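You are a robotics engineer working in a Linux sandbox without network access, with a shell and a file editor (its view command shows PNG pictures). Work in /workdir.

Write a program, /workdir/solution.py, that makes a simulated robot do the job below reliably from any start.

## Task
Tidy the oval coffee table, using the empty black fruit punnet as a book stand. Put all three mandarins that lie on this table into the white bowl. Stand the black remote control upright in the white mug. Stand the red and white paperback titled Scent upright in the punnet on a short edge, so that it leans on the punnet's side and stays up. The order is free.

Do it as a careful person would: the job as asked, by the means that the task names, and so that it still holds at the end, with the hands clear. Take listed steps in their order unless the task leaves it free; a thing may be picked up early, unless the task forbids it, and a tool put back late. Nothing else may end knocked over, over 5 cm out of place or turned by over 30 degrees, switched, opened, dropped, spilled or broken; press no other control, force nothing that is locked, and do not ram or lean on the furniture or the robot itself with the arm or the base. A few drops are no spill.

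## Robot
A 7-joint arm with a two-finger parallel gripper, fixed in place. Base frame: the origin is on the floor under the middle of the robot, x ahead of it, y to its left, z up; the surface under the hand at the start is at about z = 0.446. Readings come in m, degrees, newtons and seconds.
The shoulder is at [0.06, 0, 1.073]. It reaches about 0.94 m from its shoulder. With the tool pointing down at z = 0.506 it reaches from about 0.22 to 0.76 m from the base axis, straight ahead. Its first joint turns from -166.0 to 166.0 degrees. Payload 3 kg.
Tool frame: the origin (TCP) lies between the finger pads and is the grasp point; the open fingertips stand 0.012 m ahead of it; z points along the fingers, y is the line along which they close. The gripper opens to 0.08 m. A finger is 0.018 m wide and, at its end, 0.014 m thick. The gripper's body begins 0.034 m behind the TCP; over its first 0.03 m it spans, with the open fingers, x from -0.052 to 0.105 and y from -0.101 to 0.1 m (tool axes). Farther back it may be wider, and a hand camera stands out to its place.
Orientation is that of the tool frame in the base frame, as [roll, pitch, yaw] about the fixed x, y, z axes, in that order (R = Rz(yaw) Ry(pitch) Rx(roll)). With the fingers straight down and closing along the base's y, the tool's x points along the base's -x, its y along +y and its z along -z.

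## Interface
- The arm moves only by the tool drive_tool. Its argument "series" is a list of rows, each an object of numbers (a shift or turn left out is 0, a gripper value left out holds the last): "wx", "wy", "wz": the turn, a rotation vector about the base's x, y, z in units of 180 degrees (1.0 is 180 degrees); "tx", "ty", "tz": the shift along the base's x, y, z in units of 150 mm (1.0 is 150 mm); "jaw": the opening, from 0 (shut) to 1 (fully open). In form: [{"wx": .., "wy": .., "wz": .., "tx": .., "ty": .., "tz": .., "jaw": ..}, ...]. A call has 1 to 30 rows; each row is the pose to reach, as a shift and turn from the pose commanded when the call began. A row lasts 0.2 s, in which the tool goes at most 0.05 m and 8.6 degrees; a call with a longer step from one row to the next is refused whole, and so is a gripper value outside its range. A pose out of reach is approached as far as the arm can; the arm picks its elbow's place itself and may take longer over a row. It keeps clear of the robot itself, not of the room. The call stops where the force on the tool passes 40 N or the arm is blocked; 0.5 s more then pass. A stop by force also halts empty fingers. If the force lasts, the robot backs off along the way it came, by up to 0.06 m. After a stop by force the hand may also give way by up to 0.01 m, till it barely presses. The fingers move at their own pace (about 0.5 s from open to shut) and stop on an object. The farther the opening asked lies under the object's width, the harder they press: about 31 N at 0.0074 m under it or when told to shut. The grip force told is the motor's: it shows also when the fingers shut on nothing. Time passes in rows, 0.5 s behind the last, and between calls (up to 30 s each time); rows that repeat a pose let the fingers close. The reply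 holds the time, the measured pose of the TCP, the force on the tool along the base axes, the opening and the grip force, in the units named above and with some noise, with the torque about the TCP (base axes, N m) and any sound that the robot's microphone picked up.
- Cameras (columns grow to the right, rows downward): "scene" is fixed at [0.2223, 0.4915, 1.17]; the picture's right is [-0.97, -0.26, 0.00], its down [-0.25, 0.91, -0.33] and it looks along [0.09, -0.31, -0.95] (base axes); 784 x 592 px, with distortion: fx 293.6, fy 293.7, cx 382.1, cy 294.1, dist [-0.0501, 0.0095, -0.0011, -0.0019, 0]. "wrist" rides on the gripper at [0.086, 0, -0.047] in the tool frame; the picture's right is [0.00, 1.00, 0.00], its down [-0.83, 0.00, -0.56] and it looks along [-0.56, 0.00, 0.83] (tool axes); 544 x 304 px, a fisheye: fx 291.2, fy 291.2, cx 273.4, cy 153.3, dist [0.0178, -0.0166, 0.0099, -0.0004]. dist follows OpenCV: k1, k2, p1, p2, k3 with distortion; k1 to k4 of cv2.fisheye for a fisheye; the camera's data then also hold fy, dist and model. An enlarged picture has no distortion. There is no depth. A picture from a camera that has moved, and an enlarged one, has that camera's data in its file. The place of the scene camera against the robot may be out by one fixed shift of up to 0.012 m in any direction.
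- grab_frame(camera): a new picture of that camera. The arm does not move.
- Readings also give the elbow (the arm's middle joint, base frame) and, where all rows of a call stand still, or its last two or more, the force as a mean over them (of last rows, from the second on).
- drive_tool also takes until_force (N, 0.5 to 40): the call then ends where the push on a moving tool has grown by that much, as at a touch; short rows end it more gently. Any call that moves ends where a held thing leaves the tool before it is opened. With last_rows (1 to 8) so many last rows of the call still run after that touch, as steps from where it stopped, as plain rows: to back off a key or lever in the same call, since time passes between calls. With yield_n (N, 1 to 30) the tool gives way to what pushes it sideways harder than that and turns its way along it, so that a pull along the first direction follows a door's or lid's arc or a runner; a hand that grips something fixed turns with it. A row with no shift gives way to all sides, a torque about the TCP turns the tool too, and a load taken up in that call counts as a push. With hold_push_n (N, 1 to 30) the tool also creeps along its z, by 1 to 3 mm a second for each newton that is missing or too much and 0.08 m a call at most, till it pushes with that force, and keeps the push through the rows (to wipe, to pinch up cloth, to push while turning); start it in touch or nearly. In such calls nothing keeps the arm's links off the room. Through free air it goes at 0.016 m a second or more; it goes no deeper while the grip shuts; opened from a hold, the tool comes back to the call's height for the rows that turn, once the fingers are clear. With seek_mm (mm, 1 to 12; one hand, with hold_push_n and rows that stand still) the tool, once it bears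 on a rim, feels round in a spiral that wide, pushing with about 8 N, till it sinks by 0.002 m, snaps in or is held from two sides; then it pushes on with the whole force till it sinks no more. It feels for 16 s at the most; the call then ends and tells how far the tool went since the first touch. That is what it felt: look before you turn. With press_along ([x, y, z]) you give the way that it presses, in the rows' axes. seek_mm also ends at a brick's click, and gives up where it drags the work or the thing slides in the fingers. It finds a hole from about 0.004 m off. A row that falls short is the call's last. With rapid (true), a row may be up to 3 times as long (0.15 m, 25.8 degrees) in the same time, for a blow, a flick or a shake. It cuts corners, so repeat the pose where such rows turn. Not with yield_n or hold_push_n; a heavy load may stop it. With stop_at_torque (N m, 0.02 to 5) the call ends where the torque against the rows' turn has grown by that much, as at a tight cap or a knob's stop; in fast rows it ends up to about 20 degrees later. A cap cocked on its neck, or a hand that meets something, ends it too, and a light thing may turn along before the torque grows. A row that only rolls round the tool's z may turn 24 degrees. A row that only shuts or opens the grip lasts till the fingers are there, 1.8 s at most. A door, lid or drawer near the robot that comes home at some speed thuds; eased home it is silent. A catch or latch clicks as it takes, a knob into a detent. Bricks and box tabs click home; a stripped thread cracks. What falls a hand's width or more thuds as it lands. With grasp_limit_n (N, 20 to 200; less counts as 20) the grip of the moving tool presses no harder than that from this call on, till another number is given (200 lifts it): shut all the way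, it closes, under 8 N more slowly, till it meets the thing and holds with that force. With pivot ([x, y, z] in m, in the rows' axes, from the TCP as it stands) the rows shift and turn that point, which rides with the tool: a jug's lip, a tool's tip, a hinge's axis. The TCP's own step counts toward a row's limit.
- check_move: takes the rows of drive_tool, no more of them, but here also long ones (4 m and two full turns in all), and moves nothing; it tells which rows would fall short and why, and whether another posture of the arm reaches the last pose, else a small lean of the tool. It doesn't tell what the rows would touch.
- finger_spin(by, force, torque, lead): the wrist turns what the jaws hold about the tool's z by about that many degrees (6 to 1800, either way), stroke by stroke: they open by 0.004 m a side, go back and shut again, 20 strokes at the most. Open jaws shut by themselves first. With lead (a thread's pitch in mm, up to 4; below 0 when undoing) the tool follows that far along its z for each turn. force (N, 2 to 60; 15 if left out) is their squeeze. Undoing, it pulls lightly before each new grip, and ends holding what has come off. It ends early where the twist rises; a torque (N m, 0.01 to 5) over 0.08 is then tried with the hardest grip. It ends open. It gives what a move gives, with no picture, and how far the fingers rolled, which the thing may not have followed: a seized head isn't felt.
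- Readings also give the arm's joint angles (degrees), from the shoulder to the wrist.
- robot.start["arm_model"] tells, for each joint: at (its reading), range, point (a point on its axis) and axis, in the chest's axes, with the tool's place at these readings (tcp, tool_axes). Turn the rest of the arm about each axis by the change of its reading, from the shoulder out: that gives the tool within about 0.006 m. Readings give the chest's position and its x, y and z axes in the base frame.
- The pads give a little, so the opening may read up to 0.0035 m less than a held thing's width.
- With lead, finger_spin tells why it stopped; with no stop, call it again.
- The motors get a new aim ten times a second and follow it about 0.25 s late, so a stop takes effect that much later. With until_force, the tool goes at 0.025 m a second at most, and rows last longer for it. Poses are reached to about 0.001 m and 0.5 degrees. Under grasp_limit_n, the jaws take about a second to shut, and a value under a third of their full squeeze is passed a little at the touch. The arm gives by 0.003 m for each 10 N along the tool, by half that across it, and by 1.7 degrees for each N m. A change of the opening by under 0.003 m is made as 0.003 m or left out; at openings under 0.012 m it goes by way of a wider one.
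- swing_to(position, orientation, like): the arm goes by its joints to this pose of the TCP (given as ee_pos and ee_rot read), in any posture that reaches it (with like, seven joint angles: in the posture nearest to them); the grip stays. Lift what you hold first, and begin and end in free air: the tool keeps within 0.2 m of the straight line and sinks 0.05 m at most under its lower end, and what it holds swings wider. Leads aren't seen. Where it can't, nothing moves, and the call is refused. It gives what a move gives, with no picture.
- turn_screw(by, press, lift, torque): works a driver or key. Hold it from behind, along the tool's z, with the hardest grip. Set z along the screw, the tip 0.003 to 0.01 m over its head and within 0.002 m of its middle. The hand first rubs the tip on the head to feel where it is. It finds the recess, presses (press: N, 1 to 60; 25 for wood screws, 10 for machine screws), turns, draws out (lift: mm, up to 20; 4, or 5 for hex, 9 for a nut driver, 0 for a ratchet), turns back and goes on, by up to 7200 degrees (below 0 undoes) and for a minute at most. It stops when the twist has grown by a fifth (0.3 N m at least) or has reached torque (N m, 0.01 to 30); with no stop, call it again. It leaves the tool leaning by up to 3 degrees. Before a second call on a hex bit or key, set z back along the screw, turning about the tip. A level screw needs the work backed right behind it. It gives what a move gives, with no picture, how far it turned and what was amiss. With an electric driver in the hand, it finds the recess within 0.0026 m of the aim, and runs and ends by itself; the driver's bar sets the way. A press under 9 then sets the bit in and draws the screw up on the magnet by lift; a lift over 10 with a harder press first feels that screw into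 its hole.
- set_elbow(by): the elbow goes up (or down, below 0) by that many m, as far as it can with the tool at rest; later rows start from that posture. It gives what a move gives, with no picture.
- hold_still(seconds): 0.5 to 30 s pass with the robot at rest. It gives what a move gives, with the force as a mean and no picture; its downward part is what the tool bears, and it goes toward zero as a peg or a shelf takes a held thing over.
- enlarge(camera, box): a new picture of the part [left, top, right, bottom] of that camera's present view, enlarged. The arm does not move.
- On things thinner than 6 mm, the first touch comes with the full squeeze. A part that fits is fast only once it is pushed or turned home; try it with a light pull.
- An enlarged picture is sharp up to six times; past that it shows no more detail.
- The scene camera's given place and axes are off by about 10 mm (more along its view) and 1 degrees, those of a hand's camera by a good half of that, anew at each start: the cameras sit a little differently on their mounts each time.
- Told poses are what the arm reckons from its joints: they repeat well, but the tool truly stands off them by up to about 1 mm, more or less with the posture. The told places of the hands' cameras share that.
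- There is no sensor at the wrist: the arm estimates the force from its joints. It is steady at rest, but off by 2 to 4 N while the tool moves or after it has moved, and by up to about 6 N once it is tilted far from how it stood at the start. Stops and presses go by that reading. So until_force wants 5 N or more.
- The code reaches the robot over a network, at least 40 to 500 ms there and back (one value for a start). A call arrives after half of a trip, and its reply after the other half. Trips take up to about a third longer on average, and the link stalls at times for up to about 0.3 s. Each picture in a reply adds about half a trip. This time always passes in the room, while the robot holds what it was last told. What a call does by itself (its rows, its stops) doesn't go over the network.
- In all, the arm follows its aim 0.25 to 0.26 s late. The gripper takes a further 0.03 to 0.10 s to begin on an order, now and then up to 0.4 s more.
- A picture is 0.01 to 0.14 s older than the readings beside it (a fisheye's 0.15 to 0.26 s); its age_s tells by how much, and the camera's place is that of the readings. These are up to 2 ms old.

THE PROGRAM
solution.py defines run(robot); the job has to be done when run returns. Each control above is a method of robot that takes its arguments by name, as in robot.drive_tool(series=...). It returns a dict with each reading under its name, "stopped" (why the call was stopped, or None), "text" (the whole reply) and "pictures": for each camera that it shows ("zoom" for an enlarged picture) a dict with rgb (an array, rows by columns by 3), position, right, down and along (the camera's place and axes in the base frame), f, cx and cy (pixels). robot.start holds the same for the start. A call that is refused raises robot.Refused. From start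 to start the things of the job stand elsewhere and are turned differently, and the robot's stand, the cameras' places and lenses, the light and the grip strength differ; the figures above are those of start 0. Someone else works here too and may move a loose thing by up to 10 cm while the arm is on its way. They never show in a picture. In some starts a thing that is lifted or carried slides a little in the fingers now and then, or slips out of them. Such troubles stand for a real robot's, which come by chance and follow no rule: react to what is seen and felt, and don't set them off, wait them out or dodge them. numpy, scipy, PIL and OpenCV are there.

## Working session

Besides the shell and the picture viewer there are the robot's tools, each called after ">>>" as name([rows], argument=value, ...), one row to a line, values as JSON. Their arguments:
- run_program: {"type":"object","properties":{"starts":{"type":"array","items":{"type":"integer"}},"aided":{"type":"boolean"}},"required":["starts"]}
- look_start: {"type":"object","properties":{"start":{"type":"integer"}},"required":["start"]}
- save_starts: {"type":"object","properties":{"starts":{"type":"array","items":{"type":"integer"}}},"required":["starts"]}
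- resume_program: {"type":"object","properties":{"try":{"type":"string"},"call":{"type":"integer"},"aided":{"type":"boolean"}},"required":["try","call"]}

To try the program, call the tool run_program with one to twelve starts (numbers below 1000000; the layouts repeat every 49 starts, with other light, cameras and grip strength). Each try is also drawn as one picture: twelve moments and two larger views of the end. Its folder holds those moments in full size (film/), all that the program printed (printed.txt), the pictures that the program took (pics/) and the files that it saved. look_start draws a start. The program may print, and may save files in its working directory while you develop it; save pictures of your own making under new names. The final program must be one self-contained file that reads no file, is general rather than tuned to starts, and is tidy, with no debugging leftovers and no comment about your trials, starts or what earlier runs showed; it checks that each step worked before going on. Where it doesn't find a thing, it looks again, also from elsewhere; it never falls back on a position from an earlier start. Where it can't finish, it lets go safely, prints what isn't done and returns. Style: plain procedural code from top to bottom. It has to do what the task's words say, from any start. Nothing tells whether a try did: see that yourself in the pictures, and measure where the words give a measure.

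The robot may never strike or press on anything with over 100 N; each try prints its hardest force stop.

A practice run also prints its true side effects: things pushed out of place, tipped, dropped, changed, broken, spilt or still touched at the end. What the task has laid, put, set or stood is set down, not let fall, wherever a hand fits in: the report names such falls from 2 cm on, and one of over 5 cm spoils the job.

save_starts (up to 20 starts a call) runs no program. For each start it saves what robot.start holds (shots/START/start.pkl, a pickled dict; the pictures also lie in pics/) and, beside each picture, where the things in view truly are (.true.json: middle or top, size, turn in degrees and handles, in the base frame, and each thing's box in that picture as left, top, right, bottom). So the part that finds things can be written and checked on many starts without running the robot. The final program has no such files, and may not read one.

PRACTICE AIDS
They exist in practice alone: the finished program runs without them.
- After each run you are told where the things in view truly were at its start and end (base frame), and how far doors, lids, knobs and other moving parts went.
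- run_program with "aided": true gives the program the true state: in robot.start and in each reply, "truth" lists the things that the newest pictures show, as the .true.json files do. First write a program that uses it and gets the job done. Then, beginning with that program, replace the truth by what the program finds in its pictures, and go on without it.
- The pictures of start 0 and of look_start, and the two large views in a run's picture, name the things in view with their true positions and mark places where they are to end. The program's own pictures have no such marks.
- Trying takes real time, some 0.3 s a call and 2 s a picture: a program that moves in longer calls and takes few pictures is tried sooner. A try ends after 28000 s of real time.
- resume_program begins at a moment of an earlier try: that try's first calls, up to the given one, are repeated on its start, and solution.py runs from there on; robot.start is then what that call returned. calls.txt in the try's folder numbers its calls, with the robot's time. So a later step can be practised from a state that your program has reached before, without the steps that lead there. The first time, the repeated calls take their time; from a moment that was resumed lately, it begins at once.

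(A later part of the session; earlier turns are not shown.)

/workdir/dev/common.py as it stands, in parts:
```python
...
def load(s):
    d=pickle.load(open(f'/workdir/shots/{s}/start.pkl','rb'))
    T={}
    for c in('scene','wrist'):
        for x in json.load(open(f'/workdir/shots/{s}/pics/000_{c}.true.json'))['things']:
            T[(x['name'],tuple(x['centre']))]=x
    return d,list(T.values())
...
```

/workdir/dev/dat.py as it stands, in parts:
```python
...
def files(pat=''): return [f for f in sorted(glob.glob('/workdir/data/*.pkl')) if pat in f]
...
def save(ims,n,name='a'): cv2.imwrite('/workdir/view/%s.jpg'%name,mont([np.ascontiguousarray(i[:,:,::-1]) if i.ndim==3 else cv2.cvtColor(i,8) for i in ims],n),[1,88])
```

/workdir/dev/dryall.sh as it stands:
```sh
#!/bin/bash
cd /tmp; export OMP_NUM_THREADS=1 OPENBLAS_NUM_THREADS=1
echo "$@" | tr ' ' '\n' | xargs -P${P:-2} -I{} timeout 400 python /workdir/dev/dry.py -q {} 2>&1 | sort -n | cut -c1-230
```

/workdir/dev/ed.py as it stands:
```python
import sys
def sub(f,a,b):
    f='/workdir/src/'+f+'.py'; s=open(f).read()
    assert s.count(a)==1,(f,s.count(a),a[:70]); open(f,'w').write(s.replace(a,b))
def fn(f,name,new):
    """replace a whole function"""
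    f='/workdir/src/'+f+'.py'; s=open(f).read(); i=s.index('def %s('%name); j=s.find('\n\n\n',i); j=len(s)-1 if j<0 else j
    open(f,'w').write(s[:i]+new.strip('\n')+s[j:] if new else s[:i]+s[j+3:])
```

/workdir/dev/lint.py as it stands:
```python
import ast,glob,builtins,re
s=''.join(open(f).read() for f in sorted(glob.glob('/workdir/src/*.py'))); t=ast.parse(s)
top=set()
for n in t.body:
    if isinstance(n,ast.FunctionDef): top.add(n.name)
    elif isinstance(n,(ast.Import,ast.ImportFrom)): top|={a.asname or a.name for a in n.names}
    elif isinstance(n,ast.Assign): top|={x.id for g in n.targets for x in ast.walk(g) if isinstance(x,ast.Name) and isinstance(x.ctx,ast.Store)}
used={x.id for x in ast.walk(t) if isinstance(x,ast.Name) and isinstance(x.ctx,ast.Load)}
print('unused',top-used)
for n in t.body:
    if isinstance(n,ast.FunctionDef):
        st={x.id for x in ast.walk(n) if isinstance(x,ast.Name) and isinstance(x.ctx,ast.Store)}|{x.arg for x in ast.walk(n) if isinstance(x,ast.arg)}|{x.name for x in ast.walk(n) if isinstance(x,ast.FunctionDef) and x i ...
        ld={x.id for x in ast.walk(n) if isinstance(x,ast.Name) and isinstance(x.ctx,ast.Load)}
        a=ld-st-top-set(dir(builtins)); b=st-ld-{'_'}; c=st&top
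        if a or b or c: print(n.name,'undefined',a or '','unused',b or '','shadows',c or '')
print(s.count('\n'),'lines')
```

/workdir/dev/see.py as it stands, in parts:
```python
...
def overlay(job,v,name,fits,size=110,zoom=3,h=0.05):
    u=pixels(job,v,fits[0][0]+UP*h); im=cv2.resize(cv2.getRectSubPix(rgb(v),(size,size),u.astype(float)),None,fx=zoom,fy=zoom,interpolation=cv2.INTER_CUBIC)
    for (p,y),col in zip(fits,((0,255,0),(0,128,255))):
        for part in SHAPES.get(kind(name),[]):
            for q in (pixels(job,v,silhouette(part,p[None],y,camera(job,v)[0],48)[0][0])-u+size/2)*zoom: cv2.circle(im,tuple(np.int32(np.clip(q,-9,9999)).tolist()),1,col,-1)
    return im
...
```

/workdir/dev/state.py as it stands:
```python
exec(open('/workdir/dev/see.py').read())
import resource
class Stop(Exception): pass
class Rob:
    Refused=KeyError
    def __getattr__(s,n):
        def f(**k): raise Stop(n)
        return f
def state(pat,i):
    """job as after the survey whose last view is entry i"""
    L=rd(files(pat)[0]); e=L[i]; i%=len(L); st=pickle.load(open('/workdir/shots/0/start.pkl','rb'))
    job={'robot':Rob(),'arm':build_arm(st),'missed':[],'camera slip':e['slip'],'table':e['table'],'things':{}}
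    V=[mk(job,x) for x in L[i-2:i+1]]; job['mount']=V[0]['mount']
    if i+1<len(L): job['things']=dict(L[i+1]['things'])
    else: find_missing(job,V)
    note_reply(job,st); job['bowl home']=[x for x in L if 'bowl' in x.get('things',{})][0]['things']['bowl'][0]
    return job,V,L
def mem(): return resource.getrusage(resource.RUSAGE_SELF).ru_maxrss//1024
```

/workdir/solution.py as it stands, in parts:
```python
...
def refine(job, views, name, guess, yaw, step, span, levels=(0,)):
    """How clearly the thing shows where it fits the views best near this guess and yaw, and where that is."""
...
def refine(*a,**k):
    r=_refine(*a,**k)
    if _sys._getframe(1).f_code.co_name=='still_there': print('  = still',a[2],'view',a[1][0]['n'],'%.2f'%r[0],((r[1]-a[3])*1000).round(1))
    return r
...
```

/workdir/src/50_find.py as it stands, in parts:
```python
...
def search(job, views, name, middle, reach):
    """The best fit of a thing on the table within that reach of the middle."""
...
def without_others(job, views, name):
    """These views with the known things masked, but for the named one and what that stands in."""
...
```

```bash
cd /workdir; cat > /tmp/m4.py <<'EOF'
exec(open('/workdir/dev/state.py').read())
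ims=[]
for f in files('044')+files('034'):
    r=os.path.basename(f); L=pickle.load(open(f,'rb')); z=L[-1]['table']['place'][2]
    falls=[]
    for i,e in enumerate(L):
        if e['tag']=='still_there:bowl' and L[i+1]['tag']=='over':
            M=[np.array(x['centre']) for x in e['truth'] if x['name']=='mandarin']
            N=[np.array(x['centre']) for k in (1,2,3) for x in L[i+k]['truth'] if x['name']=='mandarin']
            m=min(M,key=lambda c:np.linalg.norm(c-e['pose'][0])); n=min(N,key=lambda c:np.linalg.norm((c-m)[:2]))
            falls.append((round(1000*(m[2]-z)),round(1000*(m[2]-n[2]))))
    job,V,_=state(r,-1)
    sc=[]
    for k in [k for k in job['things'] if 'mandarin' in k]: del job['things'][k]
    for k in (1,2,3,4):
        n='mandarin %d'%k; s=search(job,without_others(job,V,n),n,job['table']['place'],0.62); job['things'][n]=s[1:]; sc.append(round(float(s[0]),2))
    print(r,falls,sc,round(np.linalg.norm((s[1]-job['things']['bowl'][0])[:2]),3),flush=True)
    if '2337' in r or '2488' in r:
        for v in V: ims.append(overlay(job,v,'mandarin',[job['things']['mandarin 3']],size=90,zoom=4,h=0.0))
save(ims,3)
EOF
timeout 570 python /tmp/m4.py
```

```text
044_start2079.pkl [(40, 14), (55, 21), (56, 6)] [0.81, 0.61, 0.65, 0.32] 0.114
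044_start2130.pkl [(42, 16), (55, 19), (61, 6)] [0.71, 0.68, 0.66, 0.35] 0.095
044_start2235.pkl [(40, 14), (55, 21), (60, 10)] [0.65, 0.59, 0.6, 0.34] 0.249
044_start2286.pkl [(42, 17), (56, 23), (64, 13)] [0.62, 0.49, 0.52, 0.32] 0.093
044_start2337.pkl [(39, 14), (59, 26), (60, 6)] [0.64, 0.56, 0.55, 0.3] 0.098
044_start2387.pkl [(55, 21), (66, 11)] [0.69, 0.66, 0.6, 0.33] 0.107
044_start2437.pkl [(41, 14), (57, 20), (66, 11)] [0.69, 0.66, 0.65, 0.32] 0.095
044_start2488.pkl [(43, 17), (61, 29), (63, 3)] [0.67, 0.53, 0.58, 0.34] 0.216
044_start2538.pkl [(42, 16), (54, 16), (66, 13)] [0.76, 0.73, 0.55, 0.4] 0.275
044_start2591.pkl [(61, 27)] [0.76, 0.72, 0.68, 0.39] 0.089
044_start2641.pkl [(41, 15), (56, 17), (57, 12)] [0.73, 0.73, 0.66, 0.38] 0.086
034_start14.pkl [(41, 15), (54, 19), (66, 19)] [0.67, 0.67, 0.6, 0.33] 0.083
034_start26.pkl [(40, 14), (54, 20), (66, 15)] [0.52, 0.55, 0.56, 0.41] 0.059
034_start29.pkl [(42, 16), (54, 17), (54, 9)] [0.74, 0.73, 0.65, 0.36] 0.091
034_start319.pkl [(40, 14), (53, 20), (66, 10)] [0.64, 0.57, 0.5, 0.35] 0.221
034_start33.pkl [(40, 14), (57, 20), (68, 13)] [0.66, 0.67, 0.51, 0.39] 0.093
034_start371.pkl [(40, 15), (52, 20), (66, 16)] [0.66, 0.58, 0.48, 0.34] 0.057
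034_start4.pkl [(41, 14), (54, 16), (62, 8)] [0.71, 0.66, 0.65, 0.35] 0.093
034_start40.pkl [(40, 14), (55, 20), (57, 3)] [0.72, 0.72, 0.64, 0.38] 0.038
034_start41.pkl [(40, 15), (54, 21), (56, 3)] [0.66, 0.62, 0.57, 0.41] 0.04
034_start47.pkl [(44, 18), (59, 20), (58, 1)] [0.62, 0.64, 0.48, 0.35] 0.084
034_start6.pkl [(40, 14), (58, 23), (62, 6)] [0.76, 0.7, 0.6, 0.4] 0.091
034_start9.pkl [(42, 16), (55, 20), (66, 18)] [0.65, 0.6, 0.58, 0.37] 0.082
```

View /workdir/view/a.jpg

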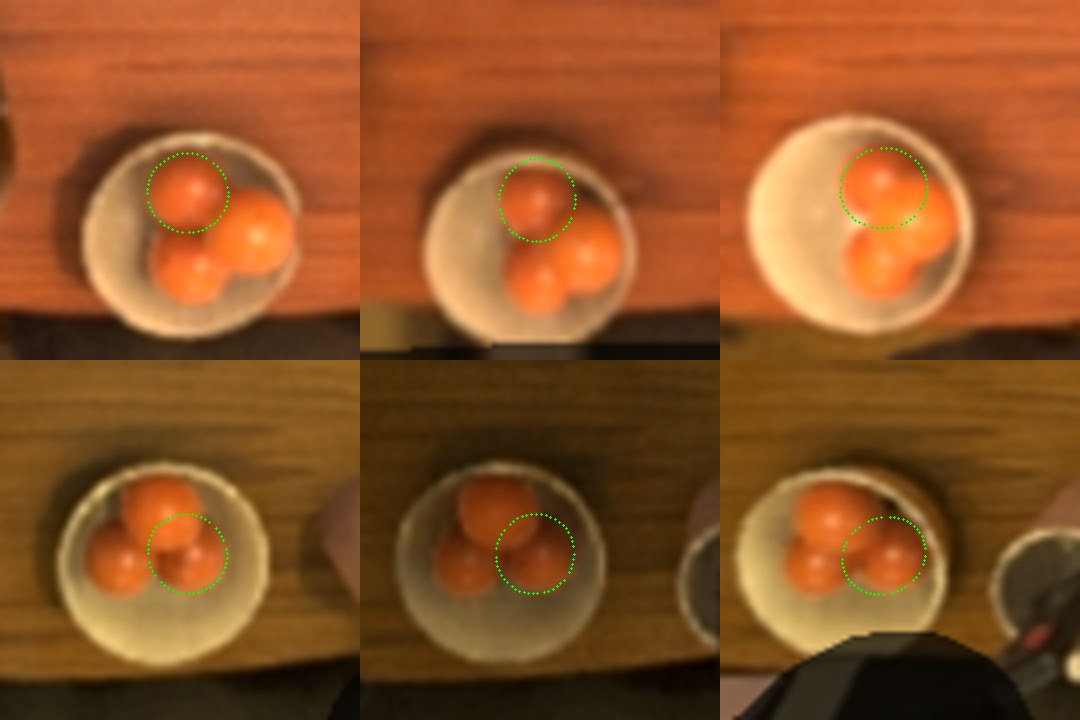

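```bash
cd /workdir/dev && python - <<'EOF'
from ed import sub, fn
sub("50_find","""        fits.append(refine(job, views, name, places[j], np.radians(yaws[i]), step, span, levels))
""","""        score, *lie = refine(job, views, name, places[j], np.radians(yaws[i]), step, span, levels)
        fits.append((score + 0.05 * in_bowl[j], *lie))      # in the bowl, they hide parts of each other
""")
EOF
cd /workdir; python dev/lint.py; awk 'length>120' src/*.py; bash dev/dryall.sh 0 24 47 74; cat src/*.py > solution.py; md5sum solution.py; grep -n -i "truth\|open(\|pickle\|start [0-9]\|debug\|TODO" solution.py; grep -n "print(" solution.py; python - <<'EOF'
import random
random.seed(20270104)
print([random.randrange(3000,999999) for _ in range(32)])
EOF
```

```text
unused {'run'}
1887 lines
0 30s T256 M144 pul  man  man hoo  man ret rem boo boo The job is done.
24 65s T266 M142  man  man boo boo rak rak  man rem The job is done.
47 57s T299 M150 hoo hoo boo boo rem pul  man  man  man ret rem The job is done.
74 28s T259 M144  mov MOVED bowl pul  man  man  man ret rem boo boo The job is done.
29aa18565347225fb07f3ff0872840f7  solution.py
1881:        print("Nothing is done, for these were not found: " + ", ".join(unseen) + ".")
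1887:    print("Not done: " + "; ".join(left) + "." if left else "The job is done.")
[731876, 80964, 587385, 496111, 217265, 815443, 377139, 79319, 610238, 764454, 413101, 809378, 915381, 460388, 430667, 101775, 993320, 144313, 240903, 751474, 516029, 90343, 938004, 774748, 741228, 443820, 249658, 785652, 666513, 942933, 77710, 3969]
```

>>> run_program(starts=[2232,2691,2741,2792,731876,80964,587385,496111,217265,815443,377139,79319])

```text
start 2232: the program ran to its end; ended at 648 s after 336 calls; force stops 0; side effects: none; picture: runs/045_start2232/film.png
truly, at the start (base frame, m): mandarin middle [0.477, 0.146, 0.473], turned -154.0 degrees; rice bowl middle [0.751, 0.162, 0.481], turned 82.0 degrees; mandarin middle [0.802, 0.036, 0.473], turned 106.0 degrees; television remote middle [0.369, 0.254, 0.461], turned 61.0 degrees; mug middle [0.69, 0.335, 0.499], turned 8.0 degrees; paperback middle [0.384, -0.008, 0.461], turned -168.0 degrees; fruit punnet middle [0.552, 0.576, 0.539], turned -166.0 degrees; mandarin middle [0.572, 0.138, 0.473], turned 113.0 degrees; bottle cap middle [0.673, -0.116, 0.761], turned -31.0 degrees; tied tulip bunch middle [0.528, -0.255, 0.669], turned 179.0 degrees; wine bottle middle [0.673, -0.116, 0.609], turned -31.0 degrees; remote volume down button middle [0.361, 0.246, 0.472], slid to -0.0 (shut 0.0, open 0.002)
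truly, at the end (base frame, m): mandarin middle [0.774, 0.159, 0.495], turned -168.0 degrees; rice bowl middle [0.747, 0.166, 0.481], turned 92.0 degrees; mandarin middle [0.746, 0.194, 0.501], turned 108.0 degrees; television remote middle [0.678, 0.334, 0.54], turned -75.0 degrees; mug middle [0.69, 0.335, 0.499], turned 8.0 degrees; paperback middle [0.57, 0.522, 0.592], turned -75.0 degrees; fruit punnet middle [0.553, 0.572, 0.539], turned -165.0 degrees; mandarin middle [0.732, 0.158, 0.479], turned 118.0 degrees; bottle cap middle [0.673, -0.116, 0.761], turned -31.0 degrees; tied tulip bunch middle [0.528, -0.255, 0.669], turned 179.0 degrees
truly, parts that move: remote volume down button slides from 0 (shut) to 2 (open) mm: -0 at the start, -0 to -0 on the way, -0 at the end; remote channel down button slides from 0 (shut) to 2 (open) mm: -0 at the start, -0 to -0 on the way, -0 at the end; remote volume up button slides from 0 (shut) to 2 (open) mm: -0 at the start, -0 to -0 on the way, -0 at the end; remote channel up button slides from 0 (shut) to 2 (open) mm: -0 at the start, -0 to -0 on the way, -0 at the end; remote power button slides from 0 (shut) to 2 (open) mm: -0 at the start, -0 to -0 on the way, -0 at the end; remote mute button slides from 0 (shut) to 2 (open) mm: -0 at the start, -0 to -0 on the way, -0 at the end
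The job is done.

start 2691: the program ran to its end; ended at 477 s after 294 calls; force stops 0; side effects: none; picture: runs/045_start2691/film.png
truly, at the start (base frame, m): mandarin middle [0.481, 0.453, 0.465], turned -177.0 degrees; rice bowl middle [0.644, 0.473, 0.473], turned -160.0 degrees; mandarin middle [0.524, 0.324, 0.465], turned -112.0 degrees; television remote middle [0.35, 0.469, 0.453], turned 121.0 degrees; mug middle [0.486, 0.625, 0.491], turned 139.0 degrees; paperback middle [0.369, 0.171, 0.453], turned -119.0 degrees; fruit punnet middle [0.194, 0.701, 0.531], turned -126.0 degrees; mandarin middle [0.17, 0.387, 0.465], turned -147.0 degrees; remote mute button middle [0.29, 0.446, 0.464], slid to -0.0 (shut 0.0, open 0.002); remote power button middle [0.301, 0.427, 0.464], slid to -0.0 (shut 0.0, open 0.002); remote channel up button middle [0.321, 0.464, 0.464], slid to -0.0 (shut 0.0, open 0.002); remote volume up button middle [0.332, 0.445, 0.464], slid to -0.0 (shut 0.0, open 0.002); remote channel down button middle [0.341, 0.477, 0.464], slid to -0.0 (shut 0.0, open 0.002); remote volume down button middle [0.353, 0.458, 0.464], slid to -0.0 (shut 0.0, open 0.002); cake box middle [0.18, 0.666, 0.466], turned -122.0 degrees
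truly, at the end (base frame, m): mandarin middle [0.623, 0.479, 0.472], turned -160.0 degrees; rice bowl middle [0.639, 0.47, 0.473], turned -159.0 degrees; mandarin middle [0.658, 0.454, 0.479], turned 168.0 degrees; television remote middle [0.498, 0.617, 0.533], turned 0.0 degrees; mug middle [0.486, 0.625, 0.491], turned 139.0 degrees; paperback middle [0.236, 0.665, 0.585], turned -36.0 degrees; fruit punnet middle [0.196, 0.699, 0.531], turned -127.0 degrees; mandarin middle [0.658, 0.495, 0.494], turned -87.0 degrees; bottle cap middle [0.729, 0.246, 0.753], turned 9.0 degrees; tied tulip bunch middle [0.705, 0.046, 0.662], turned -141.0 degrees
truly, parts that move: remote mute button slides from 0 (shut) to 2 (open) mm: -0 at the start, -0 to -0 on the way, -0 at the end; remote power button slides from 0 (shut) to 2 (open) mm: -0 at the start, -0 to -0 on the way, -0 at the end; remote channel up button slides from 0 (shut) to 2 (open) mm: -0 at the start, -0 to -0 on the way, -0 at the end; remote volume up button slides from 0 (shut) to 2 (open) mm: -0 at the start, -0 to -0 on the way, -0 at the end; remote channel down button slides from 0 (shut) to 2 (open) mm: -0 at the start, -0 to -0 on the way, -0 at the end; remote volume down button slides from 0 (shut) to 2 (open) mm: -0 at the start, -0 to -0 on the way, -0 at the end
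The job is done.

start 2741: the program ran to its end; ended at 531 s after 291 calls; force stops 0; side effects: none; picture: runs/045_start2741/film.png
truly, at the start (base frame, m): mandarin middle [0.463, 0.397, 0.47], turned 23.0 degrees; rice bowl middle [0.575, 0.585, 0.478], turned 2.0 degrees; mandarin middle [0.571, 0.344, 0.47], turned -135.0 degrees; television remote middle [0.381, 0.369, 0.459], turned -140.0 degrees; mug middle [0.394, 0.524, 0.496], turned -98.0 degrees; paperback middle [0.445, 0.149, 0.458], turned -50.0 degrees; fruit punnet middle [0.143, 0.662, 0.536], turned -114.0 degrees; mandarin middle [0.211, 0.408, 0.47], turned -20.0 degrees; cake box middle [0.136, 0.624, 0.471], turned -110.0 degrees
truly, at the end (base frame, m): mandarin middle [0.59, 0.575, 0.476], turned 53.0 degrees; rice bowl middle [0.574, 0.583, 0.478], turned -3.0 degrees; mandarin middle [0.554, 0.599, 0.488], turned -59.0 degrees; television remote middle [0.399, 0.54, 0.538], turned 45.0 degrees; mug middle [0.394, 0.524, 0.496], turned -98.0 degrees; paperback middle [0.193, 0.641, 0.59], turned -23.0 degrees; fruit punnet middle [0.144, 0.661, 0.536], turned -113.0 degrees; mandarin middle [0.562, 0.555, 0.5], turned -58.0 degrees; bottle cap middle [0.761, 0.329, 0.759], turned 21.0 degrees; tied tulip bunch middle [0.78, 0.129, 0.667], turned -129.0 degrees
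truly, parts that move: remote volume down button slides from 0 (shut) to 2 (open) mm: -0 at the start, -0 to -0 on the way, -0 at the end; remote volume up button slides from 0 (shut) to 2 (open) mm: -0 at the start, -0 to -0 on the way, -0 at the end; remote channel down button slides from 0 (shut) to 2 (open) mm: -0 at the start, -0 to -0 on the way, -0 at the end; remote channel up button slides from 0 (shut) to 2 (open) mm: -0 at the start, -0 to -0 on the way, -0 at the end; remote power button slides from 0 (shut) to 2 (open) mm: -0 at the start, -0 to -0 on the way, -0 at the end; remote mute button slides from 0 (shut) to 2 (open) mm: -0 at the start, -0 to -0 on the way, -0 at the end
The job is done.

start 2792: the program ran to its end; ended at 589 s after 305 calls; force stops 0; side effects: none; picture: runs/045_start2792/film.png
truly, at the start (base frame, m): mandarin middle [0.498, 0.402, 0.476], turned 135.0 degrees; rice bowl middle [0.635, 0.499, 0.484], turned -65.0 degrees; mandarin middle [0.652, 0.228, 0.476], turned -117.0 degrees; television remote middle [0.34, 0.435, 0.465], turned 122.0 degrees; mug middle [0.499, 0.616, 0.502], turned -19.0 degrees; paperback middle [0.48, 0.155, 0.464], turned -135.0 degrees; fruit punnet middle [0.175, 0.652, 0.542], turned -120.0 degrees; mandarin middle [0.349, 0.198, 0.476], turned 17.0 degrees; tied tulip bunch middle [0.75, 0.052, 0.673], turned -135.0 degrees; bottle cap middle [0.753, 0.254, 0.765], turned 15.0 degrees; flower vase middle [0.728, 0.041, 0.554], turned -135.0 degrees; wine bottle middle [0.753, 0.254, 0.613], turned 15.0 degrees
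truly, at the end (base frame, m): mandarin middle [0.629, 0.476, 0.483], turned 166.0 degrees; rice bowl middle [0.631, 0.493, 0.484], turned -65.0 degrees; mandarin middle [0.622, 0.518, 0.49], turned -103.0 degrees; television remote middle [0.484, 0.621, 0.544], turned -60.0 degrees; mug middle [0.499, 0.616, 0.502], turned -19.0 degrees; paperback middle [0.128, 0.68, 0.596], turned 150.0 degrees; fruit punnet middle [0.173, 0.653, 0.542], turned -120.0 degrees; mandarin middle [0.659, 0.502, 0.501], turned 93.0 degrees; bottle cap middle [0.753, 0.254, 0.765], turned 15.0 degrees; tied tulip bunch middle [0.75, 0.052, 0.673], turned -135.0 degrees
truly, parts that move: remote volume down button slides from 0 (shut) to 2 (open) mm: -0 at the start, -0 to -0 on the way, -0 at the end; remote channel down button slides from 0 (shut) to 2 (open) mm: -0 at the start, -0 to -0 on the way, -0 at the end; remote volume up button slides from 0 (shut) to 2 (open) mm: -0 at the start, -0 to -0 on the way, -0 at the end; remote channel up button slides from 0 (shut) to 2 (open) mm: -0 at the start, -0 to -0 on the way, -0 at the end; remote power button slides from 0 (shut) to 2 (open) mm: -0 at the start, -0 to -0 on the way, -0 at the end; remote mute button slides from 0 (shut) to 2 (open) mm: -0 at the start, -0 to -0 on the way, -0 at the end
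The job is done.

start 731876: the program ran to its end; ended at 682 s after 383 calls; force stops 0; side effects: none; picture: runs/045_start731876/film.png
truly, at the start (base frame, m): mandarin middle [0.573, 0.161, 0.47], turned 104.0 degrees; rice bowl middle [0.736, 0.327, 0.478], turned 33.0 degrees; mandarin middle [0.687, 0.197, 0.47], turned 163.0 degrees; television remote middle [0.48, 0.27, 0.459], turned 6.0 degrees; mug middle [0.594, 0.439, 0.496], turned 79.0 degrees; paperback middle [0.57, -0.035, 0.458], turned 32.0 degrees; fruit punnet middle [0.274, 0.515, 0.536], turned -123.0 degrees; mandarin middle [0.298, 0.205, 0.47], turned -166.0 degrees; cake box middle [0.262, 0.479, 0.471], turned -119.0 degrees
truly, at the end (base frame, m): mandarin middle [0.739, 0.347, 0.487], turned -83.0 degrees; rice bowl middle [0.733, 0.323, 0.478], turned 40.0 degrees; mandarin middle [0.728, 0.306, 0.477], turned 151.0 degrees; television remote middle [0.595, 0.445, 0.535], turned -13.0 degrees; mug middle [0.595, 0.443, 0.496], turned 77.0 degrees; paperback middle [0.312, 0.473, 0.59], turned -33.0 degrees; fruit punnet middle [0.276, 0.513, 0.536], turned -124.0 degrees; mandarin middle [0.702, 0.329, 0.505], turned -140.0 degrees; bottle cap middle [0.828, 0.083, 0.759], turned 11.0 degrees; tied tulip bunch middle [0.813, -0.118, 0.667], turned -139.0 degrees
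truly, parts that move: remote channel up button slides from 0 (shut) to 2 (open) mm: -0 at the start, -0 to -0 on the way, -0 at the end; remote channel down button slides from 0 (shut) to 2 (open) mm: -0 at the start, -0 to -0 on the way, -0 at the end; remote volume up button slides from 0 (shut) to 2 (open) mm: -0 at the start, -0 to -0 on the way, -0 at the end; remote mute button slides from 0 (shut) to 2 (open) mm: -0 at the start, -0 to -0 on the way, -0 at the end; remote volume down button slides from 0 (shut) to 2 (open) mm: -0 at the start, -0 to -0 on the way, -0 at the end; remote power button slides from 0 (shut) to 2 (open) mm: -0 at the start, -0 to -0 on the way, -0 at the end
The job is done.

start 80964: the program ran to its end; ended at 529 s after 290 calls; force stops 0; side effects: none; picture: runs/045_start80964/film.png
truly, at the start (base frame, m): mandarin middle [0.568, 0.366, 0.476], turned -151.0 degrees; rice bowl middle [0.684, 0.448, 0.484], turned 6.0 degrees; mandarin middle [0.396, 0.242, 0.476], turned 102.0 degrees; television remote middle [0.41, 0.431, 0.465], turned 70.0 degrees; mug middle [0.523, 0.59, 0.502], turned 85.0 degrees; paperback middle [0.465, 0.116, 0.464], turned 130.0 degrees; fruit punnet middle [0.186, 0.656, 0.542], turned -120.0 degrees; mandarin middle [0.261, 0.309, 0.476], turned -164.0 degrees; bottle cap middle [0.761, 0.254, 0.765], turned 14.0 degrees; remote volume down button middle [0.402, 0.422, 0.475], slid to -0.0 (shut 0.0, open 0.002); remote volume up button middle [0.38, 0.43, 0.475], slid to -0.0 (shut 0.0, open 0.002); remote channel down button middle [0.41, 0.443, 0.475], slid to -0.0 (shut 0.0, open 0.002); remote power button middle [0.346, 0.443, 0.475], slid to -0.0 (shut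 0.0, open 0.002); remote channel up button middle [0.387, 0.451, 0.475], slid to -0.0 (shut 0.0, open 0.002); remote mute button middle [0.353, 0.463, 0.475], slid to -0.0 (shut 0.0, open 0.002); tied tulip bunch middle [0.757, 0.053, 0.673], turned -136.0 degrees
truly, at the end (base frame, m): mandarin middle [0.663, 0.447, 0.482], turned -174.0 degrees; rice bowl middle [0.68, 0.442, 0.484], turned 12.0 degrees; mandarin middle [0.703, 0.436, 0.491], turned 115.0 degrees; television remote middle [0.521, 0.577, 0.544], turned 15.0 degrees; mug middle [0.523, 0.59, 0.502], turned 85.0 degrees; paperback middle [0.234, 0.629, 0.596], turned 149.0 degrees; fruit punnet middle [0.188, 0.655, 0.542], turned -121.0 degrees; mandarin middle [0.667, 0.416, 0.509], turned 179.0 degrees; bottle cap middle [0.761, 0.254, 0.765], turned 14.0 degrees; tied tulip bunch middle [0.757, 0.053, 0.673], turned -136.0 degrees
truly, parts that move: remote volume down button slides from 0 (shut) to 2 (open) mm: -0 at the start, -0 to -0 on the way, -0 at the end; remote volume up button slides from 0 (shut) to 2 (open) mm: -0 at the start, -0 to -0 on the way, -0 at the end; remote channel down button slides from 0 (shut) to 2 (open) mm: -0 at the start, -0 to -0 on the way, -0 at the end; remote power button slides from 0 (shut) to 2 (open) mm: -0 at the start, -0 to -0 on the way, -0 at the end; remote channel up button slides from 0 (shut) to 2 (open) mm: -0 at the start, -0 to -0 on the way, -0 at the end; remote mute button slides from 0 (shut) to 2 (open) mm: -0 at the start, -0 to -0 on the way, -0 at the end
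The job is done.

start 587385: the program ran to its end; ended at 612 s after 301 calls; force stops 0; side effects: none; picture: runs/045_start587385/film.png
truly, at the start (base frame, m): mandarin middle [0.58, 0.205, 0.473], turned -56.0 degrees; rice bowl middle [0.704, 0.345, 0.481], turned -132.0 degrees; mandarin middle [0.655, 0.102, 0.473], turned -130.0 degrees; television remote middle [0.389, 0.293, 0.462], turned -53.0 degrees; mug middle [0.545, 0.422, 0.499], turned 156.0 degrees; paperback middle [0.493, -0.028, 0.461], turned 142.0 degrees; fruit punnet middle [0.214, 0.46, 0.539], turned -115.0 degrees; mandarin middle [0.545, 0.266, 0.473], turned -155.0 degrees; bottle cap middle [0.827, 0.118, 0.762], turned 20.0 degrees; remote channel down button middle [0.399, 0.287, 0.472], slid to -0.0 (shut 0.0, open 0.002); remote channel up button middle [0.418, 0.302, 0.472], slid to -0.0 (shut 0.0, open 0.002); remote volume down button middle [0.386, 0.305, 0.472], slid to -0.0 (shut 0.0, open 0.002); remote mute button middle [0.447, 0.323, 0.472], slid to -0.0 (shut 0.0, open 0.002); remote volume up button middle [0.405, 0.319, 0.472], slid to -0.0 (shut 0.0, open 0.002); remote power button middle [0.433, 0.341, 0.472], slid to -0.0 (shut 0.0, open 0.002); wine bottle middle [0.827, 0.118, 0.61], turned 20.0 degrees
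truly, at the end (base frame, m): mandarin middle [0.7, 0.313, 0.495], turned -38.0 degrees; rice bowl middle [0.683, 0.333, 0.481], turned -134.0 degrees; mandarin middle [0.692, 0.358, 0.499], turned -33.0 degrees; television remote middle [0.559, 0.418, 0.541], turned 0.0 degrees; mug middle [0.545, 0.422, 0.499], turned 156.0 degrees; paperback middle [0.264, 0.434, 0.593], turned 155.0 degrees; fruit punnet middle [0.216, 0.457, 0.539], turned -115.0 degrees; mandarin middle [0.665, 0.335, 0.479], turned -111.0 degrees; bottle cap middle [0.827, 0.118, 0.762], turned 20.0 degrees; tied tulip bunch middle [0.843, -0.083, 0.67], turned -130.0 degrees
truly, parts that move: remote channel down button slides from 0 (shut) to 2 (open) mm: -0 at the start, -0 to -0 on the way, -0 at the end; remote channel up button slides from 0 (shut) to 2 (open) mm: -0 at the start, -0 to -0 on the way, -0 at the end; remote volume down button slides from 0 (shut) to 2 (open) mm: -0 at the start, -0 to -0 on the way, -0 at the end; remote mute button slides from 0 (shut) to 2 (open) mm: -0 at the start, -0 to -0 on the way, -0 at the end; remote volume up button slides from 0 (shut) to 2 (open) mm: -0 at the start, -0 to -0 on the way, -0 at the end; remote power button slides from 0 (shut) to 2 (open) mm: -0 at the start, -0 to -0 on the way, -0 at the end
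The job is done.

start 496111: the program ran to its end; ended at 547 s after 297 calls; force stops 0; side effects: none; picture: runs/045_start496111/film.png
truly, at the start (base frame, m): mandarin middle [0.381, 0.274, 0.475], turned 143.0 degrees; rice bowl middle [0.749, 0.302, 0.483], turned 126.0 degrees; mandarin middle [0.653, 0.171, 0.475], turned -128.0 degrees; television remote middle [0.504, 0.336, 0.463], turned -133.0 degrees; mug middle [0.561, 0.499, 0.501], turned -169.0 degrees; paperback middle [0.508, -0.02, 0.463], turned -148.0 degrees; fruit punnet middle [0.242, 0.535, 0.541], turned -120.0 degrees; mandarin middle [0.523, 0.162, 0.475], turned 155.0 degrees; cake box middle [0.232, 0.499, 0.476], turned -116.0 degrees
truly, at the end (base frame, m): mandarin middle [0.712, 0.299, 0.509], turned -164.0 degrees; rice bowl middle [0.743, 0.302, 0.483], turned 120.0 degrees; mandarin middle [0.742, 0.284, 0.481], turned -116.0 degrees; television remote middle [0.576, 0.504, 0.542], turned 15.0 degrees; mug middle [0.561, 0.499, 0.501], turned -169.0 degrees; paperback middle [0.287, 0.506, 0.594], turned -30.0 degrees; fruit punnet middle [0.243, 0.534, 0.541], turned -120.0 degrees; mandarin middle [0.743, 0.326, 0.489], turned 157.0 degrees; bottle cap middle [0.818, 0.133, 0.763], turned 14.0 degrees; tied tulip bunch middle [0.814, -0.068, 0.671], turned -136.0 degrees
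truly, parts that move: remote power button slides from 0 (shut) to 2 (open) mm: -0 at the start, -0 to -0 on the way, -0 at the end; remote mute button slides from 0 (shut) to 2 (open) mm: -0 at the start, -0 to -0 on the way, -0 at the end; remote volume up button slides from 0 (shut) to 2 (open) mm: -0 at the start, -0 to -0 on the way, -0 at the end; remote channel up button slides from 0 (shut) to 2 (open) mm: -0 at the start, -0 to -0 on the way, -0 at the end; remote volume down button slides from 0 (shut) to 2 (open) mm: -0 at the start, -0 to -0 on the way, -0 at the end; remote channel down button slides from 0 (shut) to 2 (open) mm: -0 at the start, -0 to -0 on the way, -0 at the end
The job is done.

start 217265: the program ran to its end; ended at 580 s after 323 calls; force stops 0; side effects: none; picture: runs/045_start217265/film.png
truly, at the start (base frame, m): mandarin middle [0.498, 0.402, 0.476], turned 135.0 degrees; rice bowl middle [0.634, 0.5, 0.484], turned -65.0 degrees; mandarin middle [0.652, 0.228, 0.476], turned -117.0 degrees; television remote middle [0.34, 0.435, 0.465], turned 122.0 degrees; mug middle [0.498, 0.617, 0.502], turned -19.0 degrees; paperback middle [0.48, 0.156, 0.464], turned -135.0 degrees; fruit punnet middle [0.174, 0.652, 0.542], turned -120.0 degrees; mandarin middle [0.349, 0.199, 0.476], turned 17.0 degrees; remote mute button middle [0.28, 0.41, 0.475], slid to -0.0 (shut 0.0, open 0.002); remote power button middle [0.291, 0.392, 0.475], slid to -0.0 (shut 0.0, open 0.002); remote channel up button middle [0.31, 0.429, 0.475], slid to -0.0 (shut 0.0, open 0.002); remote volume up button middle [0.322, 0.411, 0.475], slid to -0.0 (shut 0.0, open 0.002); remote channel down button middle [0.331, 0.442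, 0.475], slid to -0.0 (shut 0.0, open 0.002); remote volume down button middle [0.342, 0.424, 0.475], slid to -0.0 (shut 0.0, open 0.002); cake box middle [0.164, 0.616, 0.477], turned -116.0 degrees
truly, at the end (base frame, m): mandarin middle [0.63, 0.478, 0.482], turned 141.0 degrees; rice bowl middle [0.632, 0.495, 0.484], turned -68.0 degrees; mandarin middle [0.635, 0.519, 0.492], turned -119.0 degrees; television remote middle [0.482, 0.623, 0.544], turned 0.0 degrees; mug middle [0.498, 0.617, 0.502], turned -19.0 degrees; paperback middle [0.129, 0.682, 0.596], turned 149.0 degrees; fruit punnet middle [0.172, 0.653, 0.542], turned -121.0 degrees; mandarin middle [0.602, 0.499, 0.511], turned 108.0 degrees; bottle cap middle [0.753, 0.254, 0.765], turned 15.0 degrees; tied tulip bunch middle [0.75, 0.053, 0.673], turned -135.0 degrees
truly, parts that move: remote mute button slides from 0 (shut) to 2 (open) mm: -0 at the start, -0 to -0 on the way, -0 at the end; remote power button slides from 0 (shut) to 2 (open) mm: -0 at the start, -0 to -0 on the way, -0 at the end; remote channel up button slides from 0 (shut) to 2 (open) mm: -0 at the start, -0 to -0 on the way, -0 at the end; remote volume up button slides from 0 (shut) to 2 (open) mm: -0 at the start, -0 to -0 on the way, -0 at the end; remote channel down button slides from 0 (shut) to 2 (open) mm: -0 at the start, -0 to -0 on the way, -0 at the end; remote volume down button slides from 0 (shut) to 2 (open) mm: -0 at the start, -0 to -0 on the way, -0 at the end
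The job is done.

start 815443: the program ran to its end; ended at 589 s after 346 calls; force stops 0; side effects: none; picture: runs/045_start815443/film.png
truly, at the start (base frame, m): mandarin middle [0.563, 0.294, 0.475], turned -178.0 degrees; rice bowl middle [0.718, 0.382, 0.483], turned 69.0 degrees; mandarin middle [0.46, 0.048, 0.475], turned 134.0 degrees; television remote middle [0.383, 0.443, 0.463], turned 67.0 degrees; mug middle [0.573, 0.526, 0.501], turned -41.0 degrees; paperback middle [0.355, 0.154, 0.463], turned -138.0 degrees; fruit punnet middle [0.192, 0.644, 0.541], turned -123.0 degrees; mandarin middle [0.266, 0.362, 0.475], turned 36.0 degrees; cake box middle [0.18, 0.608, 0.476], turned -119.0 degrees; remote power button middle [0.319, 0.457, 0.474], slid to -0.0 (shut 0.0, open 0.002); remote mute button middle [0.328, 0.478, 0.474], slid to -0.0 (shut 0.0, open 0.002)
truly, at the end (base frame, m): mandarin middle [0.71, 0.362, 0.481], turned 179.0 degrees; rice bowl middle [0.716, 0.377, 0.483], turned 67.0 degrees; mandarin middle [0.722, 0.402, 0.491], turned 137.0 degrees; television remote middle [0.561, 0.537, 0.542], turned 15.0 degrees; mug middle [0.573, 0.526, 0.501], turned -41.0 degrees; paperback middle [0.15, 0.679, 0.594], turned 146.0 degrees; fruit punnet middle [0.191, 0.645, 0.541], turned -124.0 degrees; mandarin middle [0.686, 0.386, 0.508], turned 42.0 degrees; bottle cap middle [0.748, 0.215, 0.763], turned 12.0 degrees; tied tulip bunch middle [0.735, 0.014, 0.671], turned -138.0 degrees
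truly, parts that move: remote power button slides from 0 (shut) to 2 (open) mm: -0 at the start, -0 to -0 on the way, -0 at the end; remote mute button slides from 0 (shut) to 2 (open) mm: -0 at the start, -0 to -0 on the way, -0 at the end; remote channel down button slides from 0 (shut) to 2 (open) mm: -0 at the start, -0 to -0 on the way, -0 at the end; remote volume down button slides from 0 (shut) to 2 (open) mm: -0 at the start, -0 to -0 on the way, -0 at the end; remote channel up button slides from 0 (shut) to 2 (open) mm: -0 at the start, -0 to -0 on the way, -0 at the end; remote volume up button slides from 0 (shut) to 2 (open) mm: -0 at the start, -0 to -0 on the way, -0 at the end
The job is done.

start 377139: the program ran to its end; ended at 514 s after 295 calls; force stops 0; side effects: none; picture: runs/045_start377139/film.png
truly, at the start (base frame, m): mandarin middle [0.381, 0.274, 0.475], turned 143.0 degrees; rice bowl middle [0.749, 0.302, 0.483], turned 126.0 degrees; mandarin middle [0.653, 0.171, 0.475], turned -128.0 degrees; television remote middle [0.504, 0.336, 0.463], turned -133.0 degrees; mug middle [0.561, 0.499, 0.501], turned -169.0 degrees; paperback middle [0.508, -0.02, 0.463], turned -148.0 degrees; fruit punnet middle [0.242, 0.535, 0.541], turned -120.0 degrees; mandarin middle [0.523, 0.162, 0.475], turned 155.0 degrees; bottle cap middle [0.818, 0.133, 0.763], turned 14.0 degrees; tied tulip bunch middle [0.814, -0.068, 0.671], turned -136.0 degrees; remote mute button middle [0.543, 0.285, 0.474], slid to -0.0 (shut 0.0, open 0.002); wine bottle middle [0.818, 0.133, 0.611], turned 14.0 degrees; remote power button middle [0.558, 0.301, 0.474], slid to -0.0 (shut 0.0, open 0.002); remote channel up button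 middle [0.517, 0.309, 0.474], slid to -0.0 (shut 0.0, open 0.002); remote channel down button middle [0.499, 0.325, 0.474], slid to -0.0 (shut 0.0, open 0.002); remote volume up button middle [0.532, 0.325, 0.474], slid to -0.0 (shut 0.0, open 0.002)
truly, at the end (base frame, m): mandarin middle [0.77, 0.305, 0.504], turned 167.0 degrees; rice bowl middle [0.742, 0.303, 0.483], turned 129.0 degrees; mandarin middle [0.74, 0.285, 0.481], turned -104.0 degrees; television remote middle [0.577, 0.503, 0.542], turned 15.0 degrees; mug middle [0.561, 0.499, 0.501], turned -169.0 degrees; paperback middle [0.289, 0.506, 0.594], turned -31.0 degrees; fruit punnet middle [0.244, 0.534, 0.541], turned -121.0 degrees; mandarin middle [0.735, 0.326, 0.49], turned 157.0 degrees; bottle cap middle [0.818, 0.133, 0.763], turned 14.0 degrees; tied tulip bunch middle [0.814, -0.068, 0.671], turned -136.0 degrees
truly, parts that move: remote mute button slides from 0 (shut) to 2 (open) mm: -0 at the start, -0 to -0 on the way, -0 at the end; remote power button slides from 0 (shut) to 2 (open) mm: -0 at the start, -0 to -0 on the way, -0 at the end; remote channel up button slides from 0 (shut) to 2 (open) mm: -0 at the start, -0 to -0 on the way, -0 at the end; remote channel down button slides from 0 (shut) to 2 (open) mm: -0 at the start, -0 to -0 on the way, -0 at the end; remote volume up button slides from 0 (shut) to 2 (open) mm: -0 at the start, -0 to -0 on the way, -0 at the end; remote volume down button slides from 0 (shut) to 2 (open) mm: -0 at the start, -0 to -0 on the way, -0 at the end
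The job is done.

start 79319: the program ran to its end; ended at 412 s after 241 calls; force stops 0; side effects: none; picture: runs/045_start79319/film.png
truly, at the start (base frame, m): mandarin middle [0.646, -0.043, 0.479], turned 124.0 degrees; rice bowl middle [0.667, -0.201, 0.487], turned 162.0 degrees; mandarin middle [0.495, -0.106, 0.479], turned 20.0 degrees; television remote middle [0.401, 0.033, 0.468], turned 21.0 degrees; mug middle [0.706, 0.104, 0.505], turned -36.0 degrees; paperback middle [0.477, -0.233, 0.467], turned -180.0 degrees; fruit punnet middle [0.608, 0.335, 0.545], turned -165.0 degrees; mandarin middle [0.551, 0.117, 0.479], turned 105.0 degrees; remote channel down button middle [0.41, 0.04, 0.479], slid to -0.0 (shut 0.0, open 0.002); remote volume down button middle [0.39, 0.032, 0.479], slid to -0.0 (shut 0.0, open 0.002); remote channel up button middle [0.401, 0.063, 0.479], slid to -0.0 (shut 0.0, open 0.002); remote volume up button middle [0.381, 0.055, 0.479], slid to -0.0 (shut 0.0, open 0.002); remote mute button middle [0.388, 0.096, 0.479], slid to -0.0 (shut 0.0, open 0.002); remote power button middle [0.368, 0.088, 0.479], slid to -0.0 (shut 0.0, open 0.002); bottle cap middle [0.741, -0.355, 0.768], turned -30.0 degrees
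truly, at the end (base frame, m): mandarin middle [0.688, -0.203, 0.486], turned 129.0 degrees; rice bowl middle [0.669, -0.203, 0.487], turned 166.0 degrees; mandarin middle [0.647, -0.209, 0.495], turned 59.0 degrees; television remote middle [0.691, 0.114, 0.547], turned -120.0 degrees; mug middle [0.706, 0.104, 0.505], turned -36.0 degrees; paperback middle [0.622, 0.282, 0.599], turned -74.0 degrees; fruit punnet middle [0.608, 0.333, 0.545], turned -164.0 degrees; mandarin middle [0.67, -0.173, 0.512], turned 74.0 degrees; bottle cap middle [0.741, -0.355, 0.768], turned -30.0 degrees; tied tulip bunch middle [0.598, -0.496, 0.676], turned -180.0 degrees
truly, parts that move: remote channel down button slides from 0 (shut) to 2 (open) mm: -0 at the start, -0 to -0 on the way, -0 at the end; remote volume down button slides from 0 (shut) to 2 (open) mm: -0 at the start, -0 to -0 on the way, -0 at the end; remote channel up button slides from 0 (shut) to 2 (open) mm: -0 at the start, -0 to -0 on the way, -0 at the end; remote volume up button slides from 0 (shut) to 2 (open) mm: -0 at the start, -0 to -0 on the way, -0 at the end; remote mute button slides from 0 (shut) to 2 (open) mm: -0 at the start, -0 to -0 on the way, -0 at the end; remote power button slides from 0 (shut) to 2 (open) mm: -0 at the start, -0 to -0 on the way, -0 at the end
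The job is done.
```

```bash
cd /workdir && md5sum solution.py && wc -l solution.py && ls runs | tail -20 && ls runs/045_start731876 runs/045_start731876/film && cat runs/045_start731876/printed.txt
```

```text
29aa18565347225fb07f3ff0872840f7  solution.py
1887 solution.py
044_start2286
044_start2337
044_start2387
044_start2437
044_start2488
044_start2538
044_start2591
044_start2641
045_start217265
045_start2232
045_start2691
045_start2741
045_start2792
045_start377139
045_start496111
045_start587385
045_start731876
045_start79319
045_start80964
045_start815443
runs/045_start731876:
calls.txt
film
film.png
pics
printed.txt
solution.py

runs/045_start731876/film:
00_0s.png
01_28s.png
02_85s.png
03_110s.png
04_137s.png
05_174s.png
06_230s.png
07_284s.png
08_356s.png
09_440s.png
10_575s.png
11_682s.png
The job is done.
```

```bash
cd /workdir && for d in runs/045_start*; do echo "== $d: $(wc -l < $d/calls.txt) calls"; cat $d/printed.txt; done
```

```text
== runs/045_start217265: 323 calls
The job is done.
== runs/045_start2232: 336 calls
The job is done.
== runs/045_start2691: 293 calls
The job is done.
== runs/045_start2741: 291 calls
The job is done.
== runs/045_start2792: 304 calls
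The job is done.
== runs/045_start377139: 295 calls
The job is done.
== runs/045_start496111: 297 calls
The job is done.
== runs/045_start587385: 301 calls
The job is done.
== runs/045_start731876: 383 calls
The job is done.
== runs/045_start79319: 241 calls
The job is done.
== runs/045_start80964: 290 calls
The job is done.
== runs/045_start815443: 346 calls
The job is done.
```

View /workdir/runs/045_start731876/film.png

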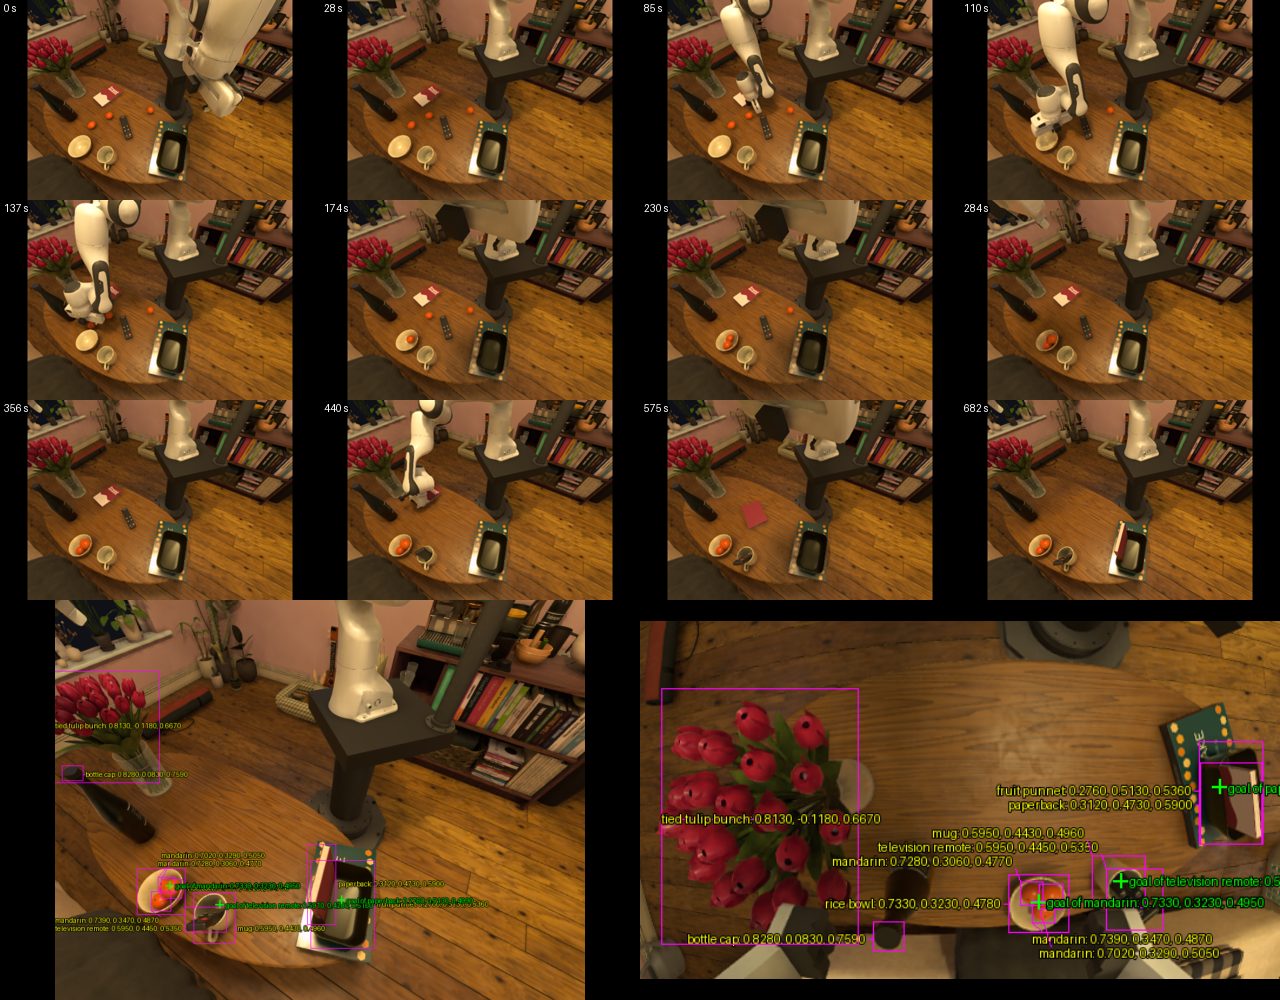

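```bash
cd /workdir && python -c "
from PIL import Image
import glob
for d in sorted(glob.glob('runs/045_start*')):
    print(d, Image.open(d+'/film.png').size, Image.open(sorted(glob.glob(d+'/film/*.png'))[-1]).size)
"
```

```text
runs/045_start217265 (1280, 1000) (640, 400)
runs/045_start2232 (1280, 1000) (640, 400)
runs/045_start2691 (1280, 1000) (640, 400)
runs/045_start2741 (1280, 1000) (640, 400)
runs/045_start2792 (1280, 1000) (640, 400)
runs/045_start377139 (1280, 1000) (640, 400)
runs/045_start496111 (1280, 1000) (640, 400)
runs/045_start587385 (1280, 1000) (640, 400)
runs/045_start731876 (1280, 1000) (640, 400)
runs/045_start79319 (1280, 1000) (640, 400)
runs/045_start80964 (1280, 1000) (640, 400)
runs/045_start815443 (1280, 1000) (640, 400)
```

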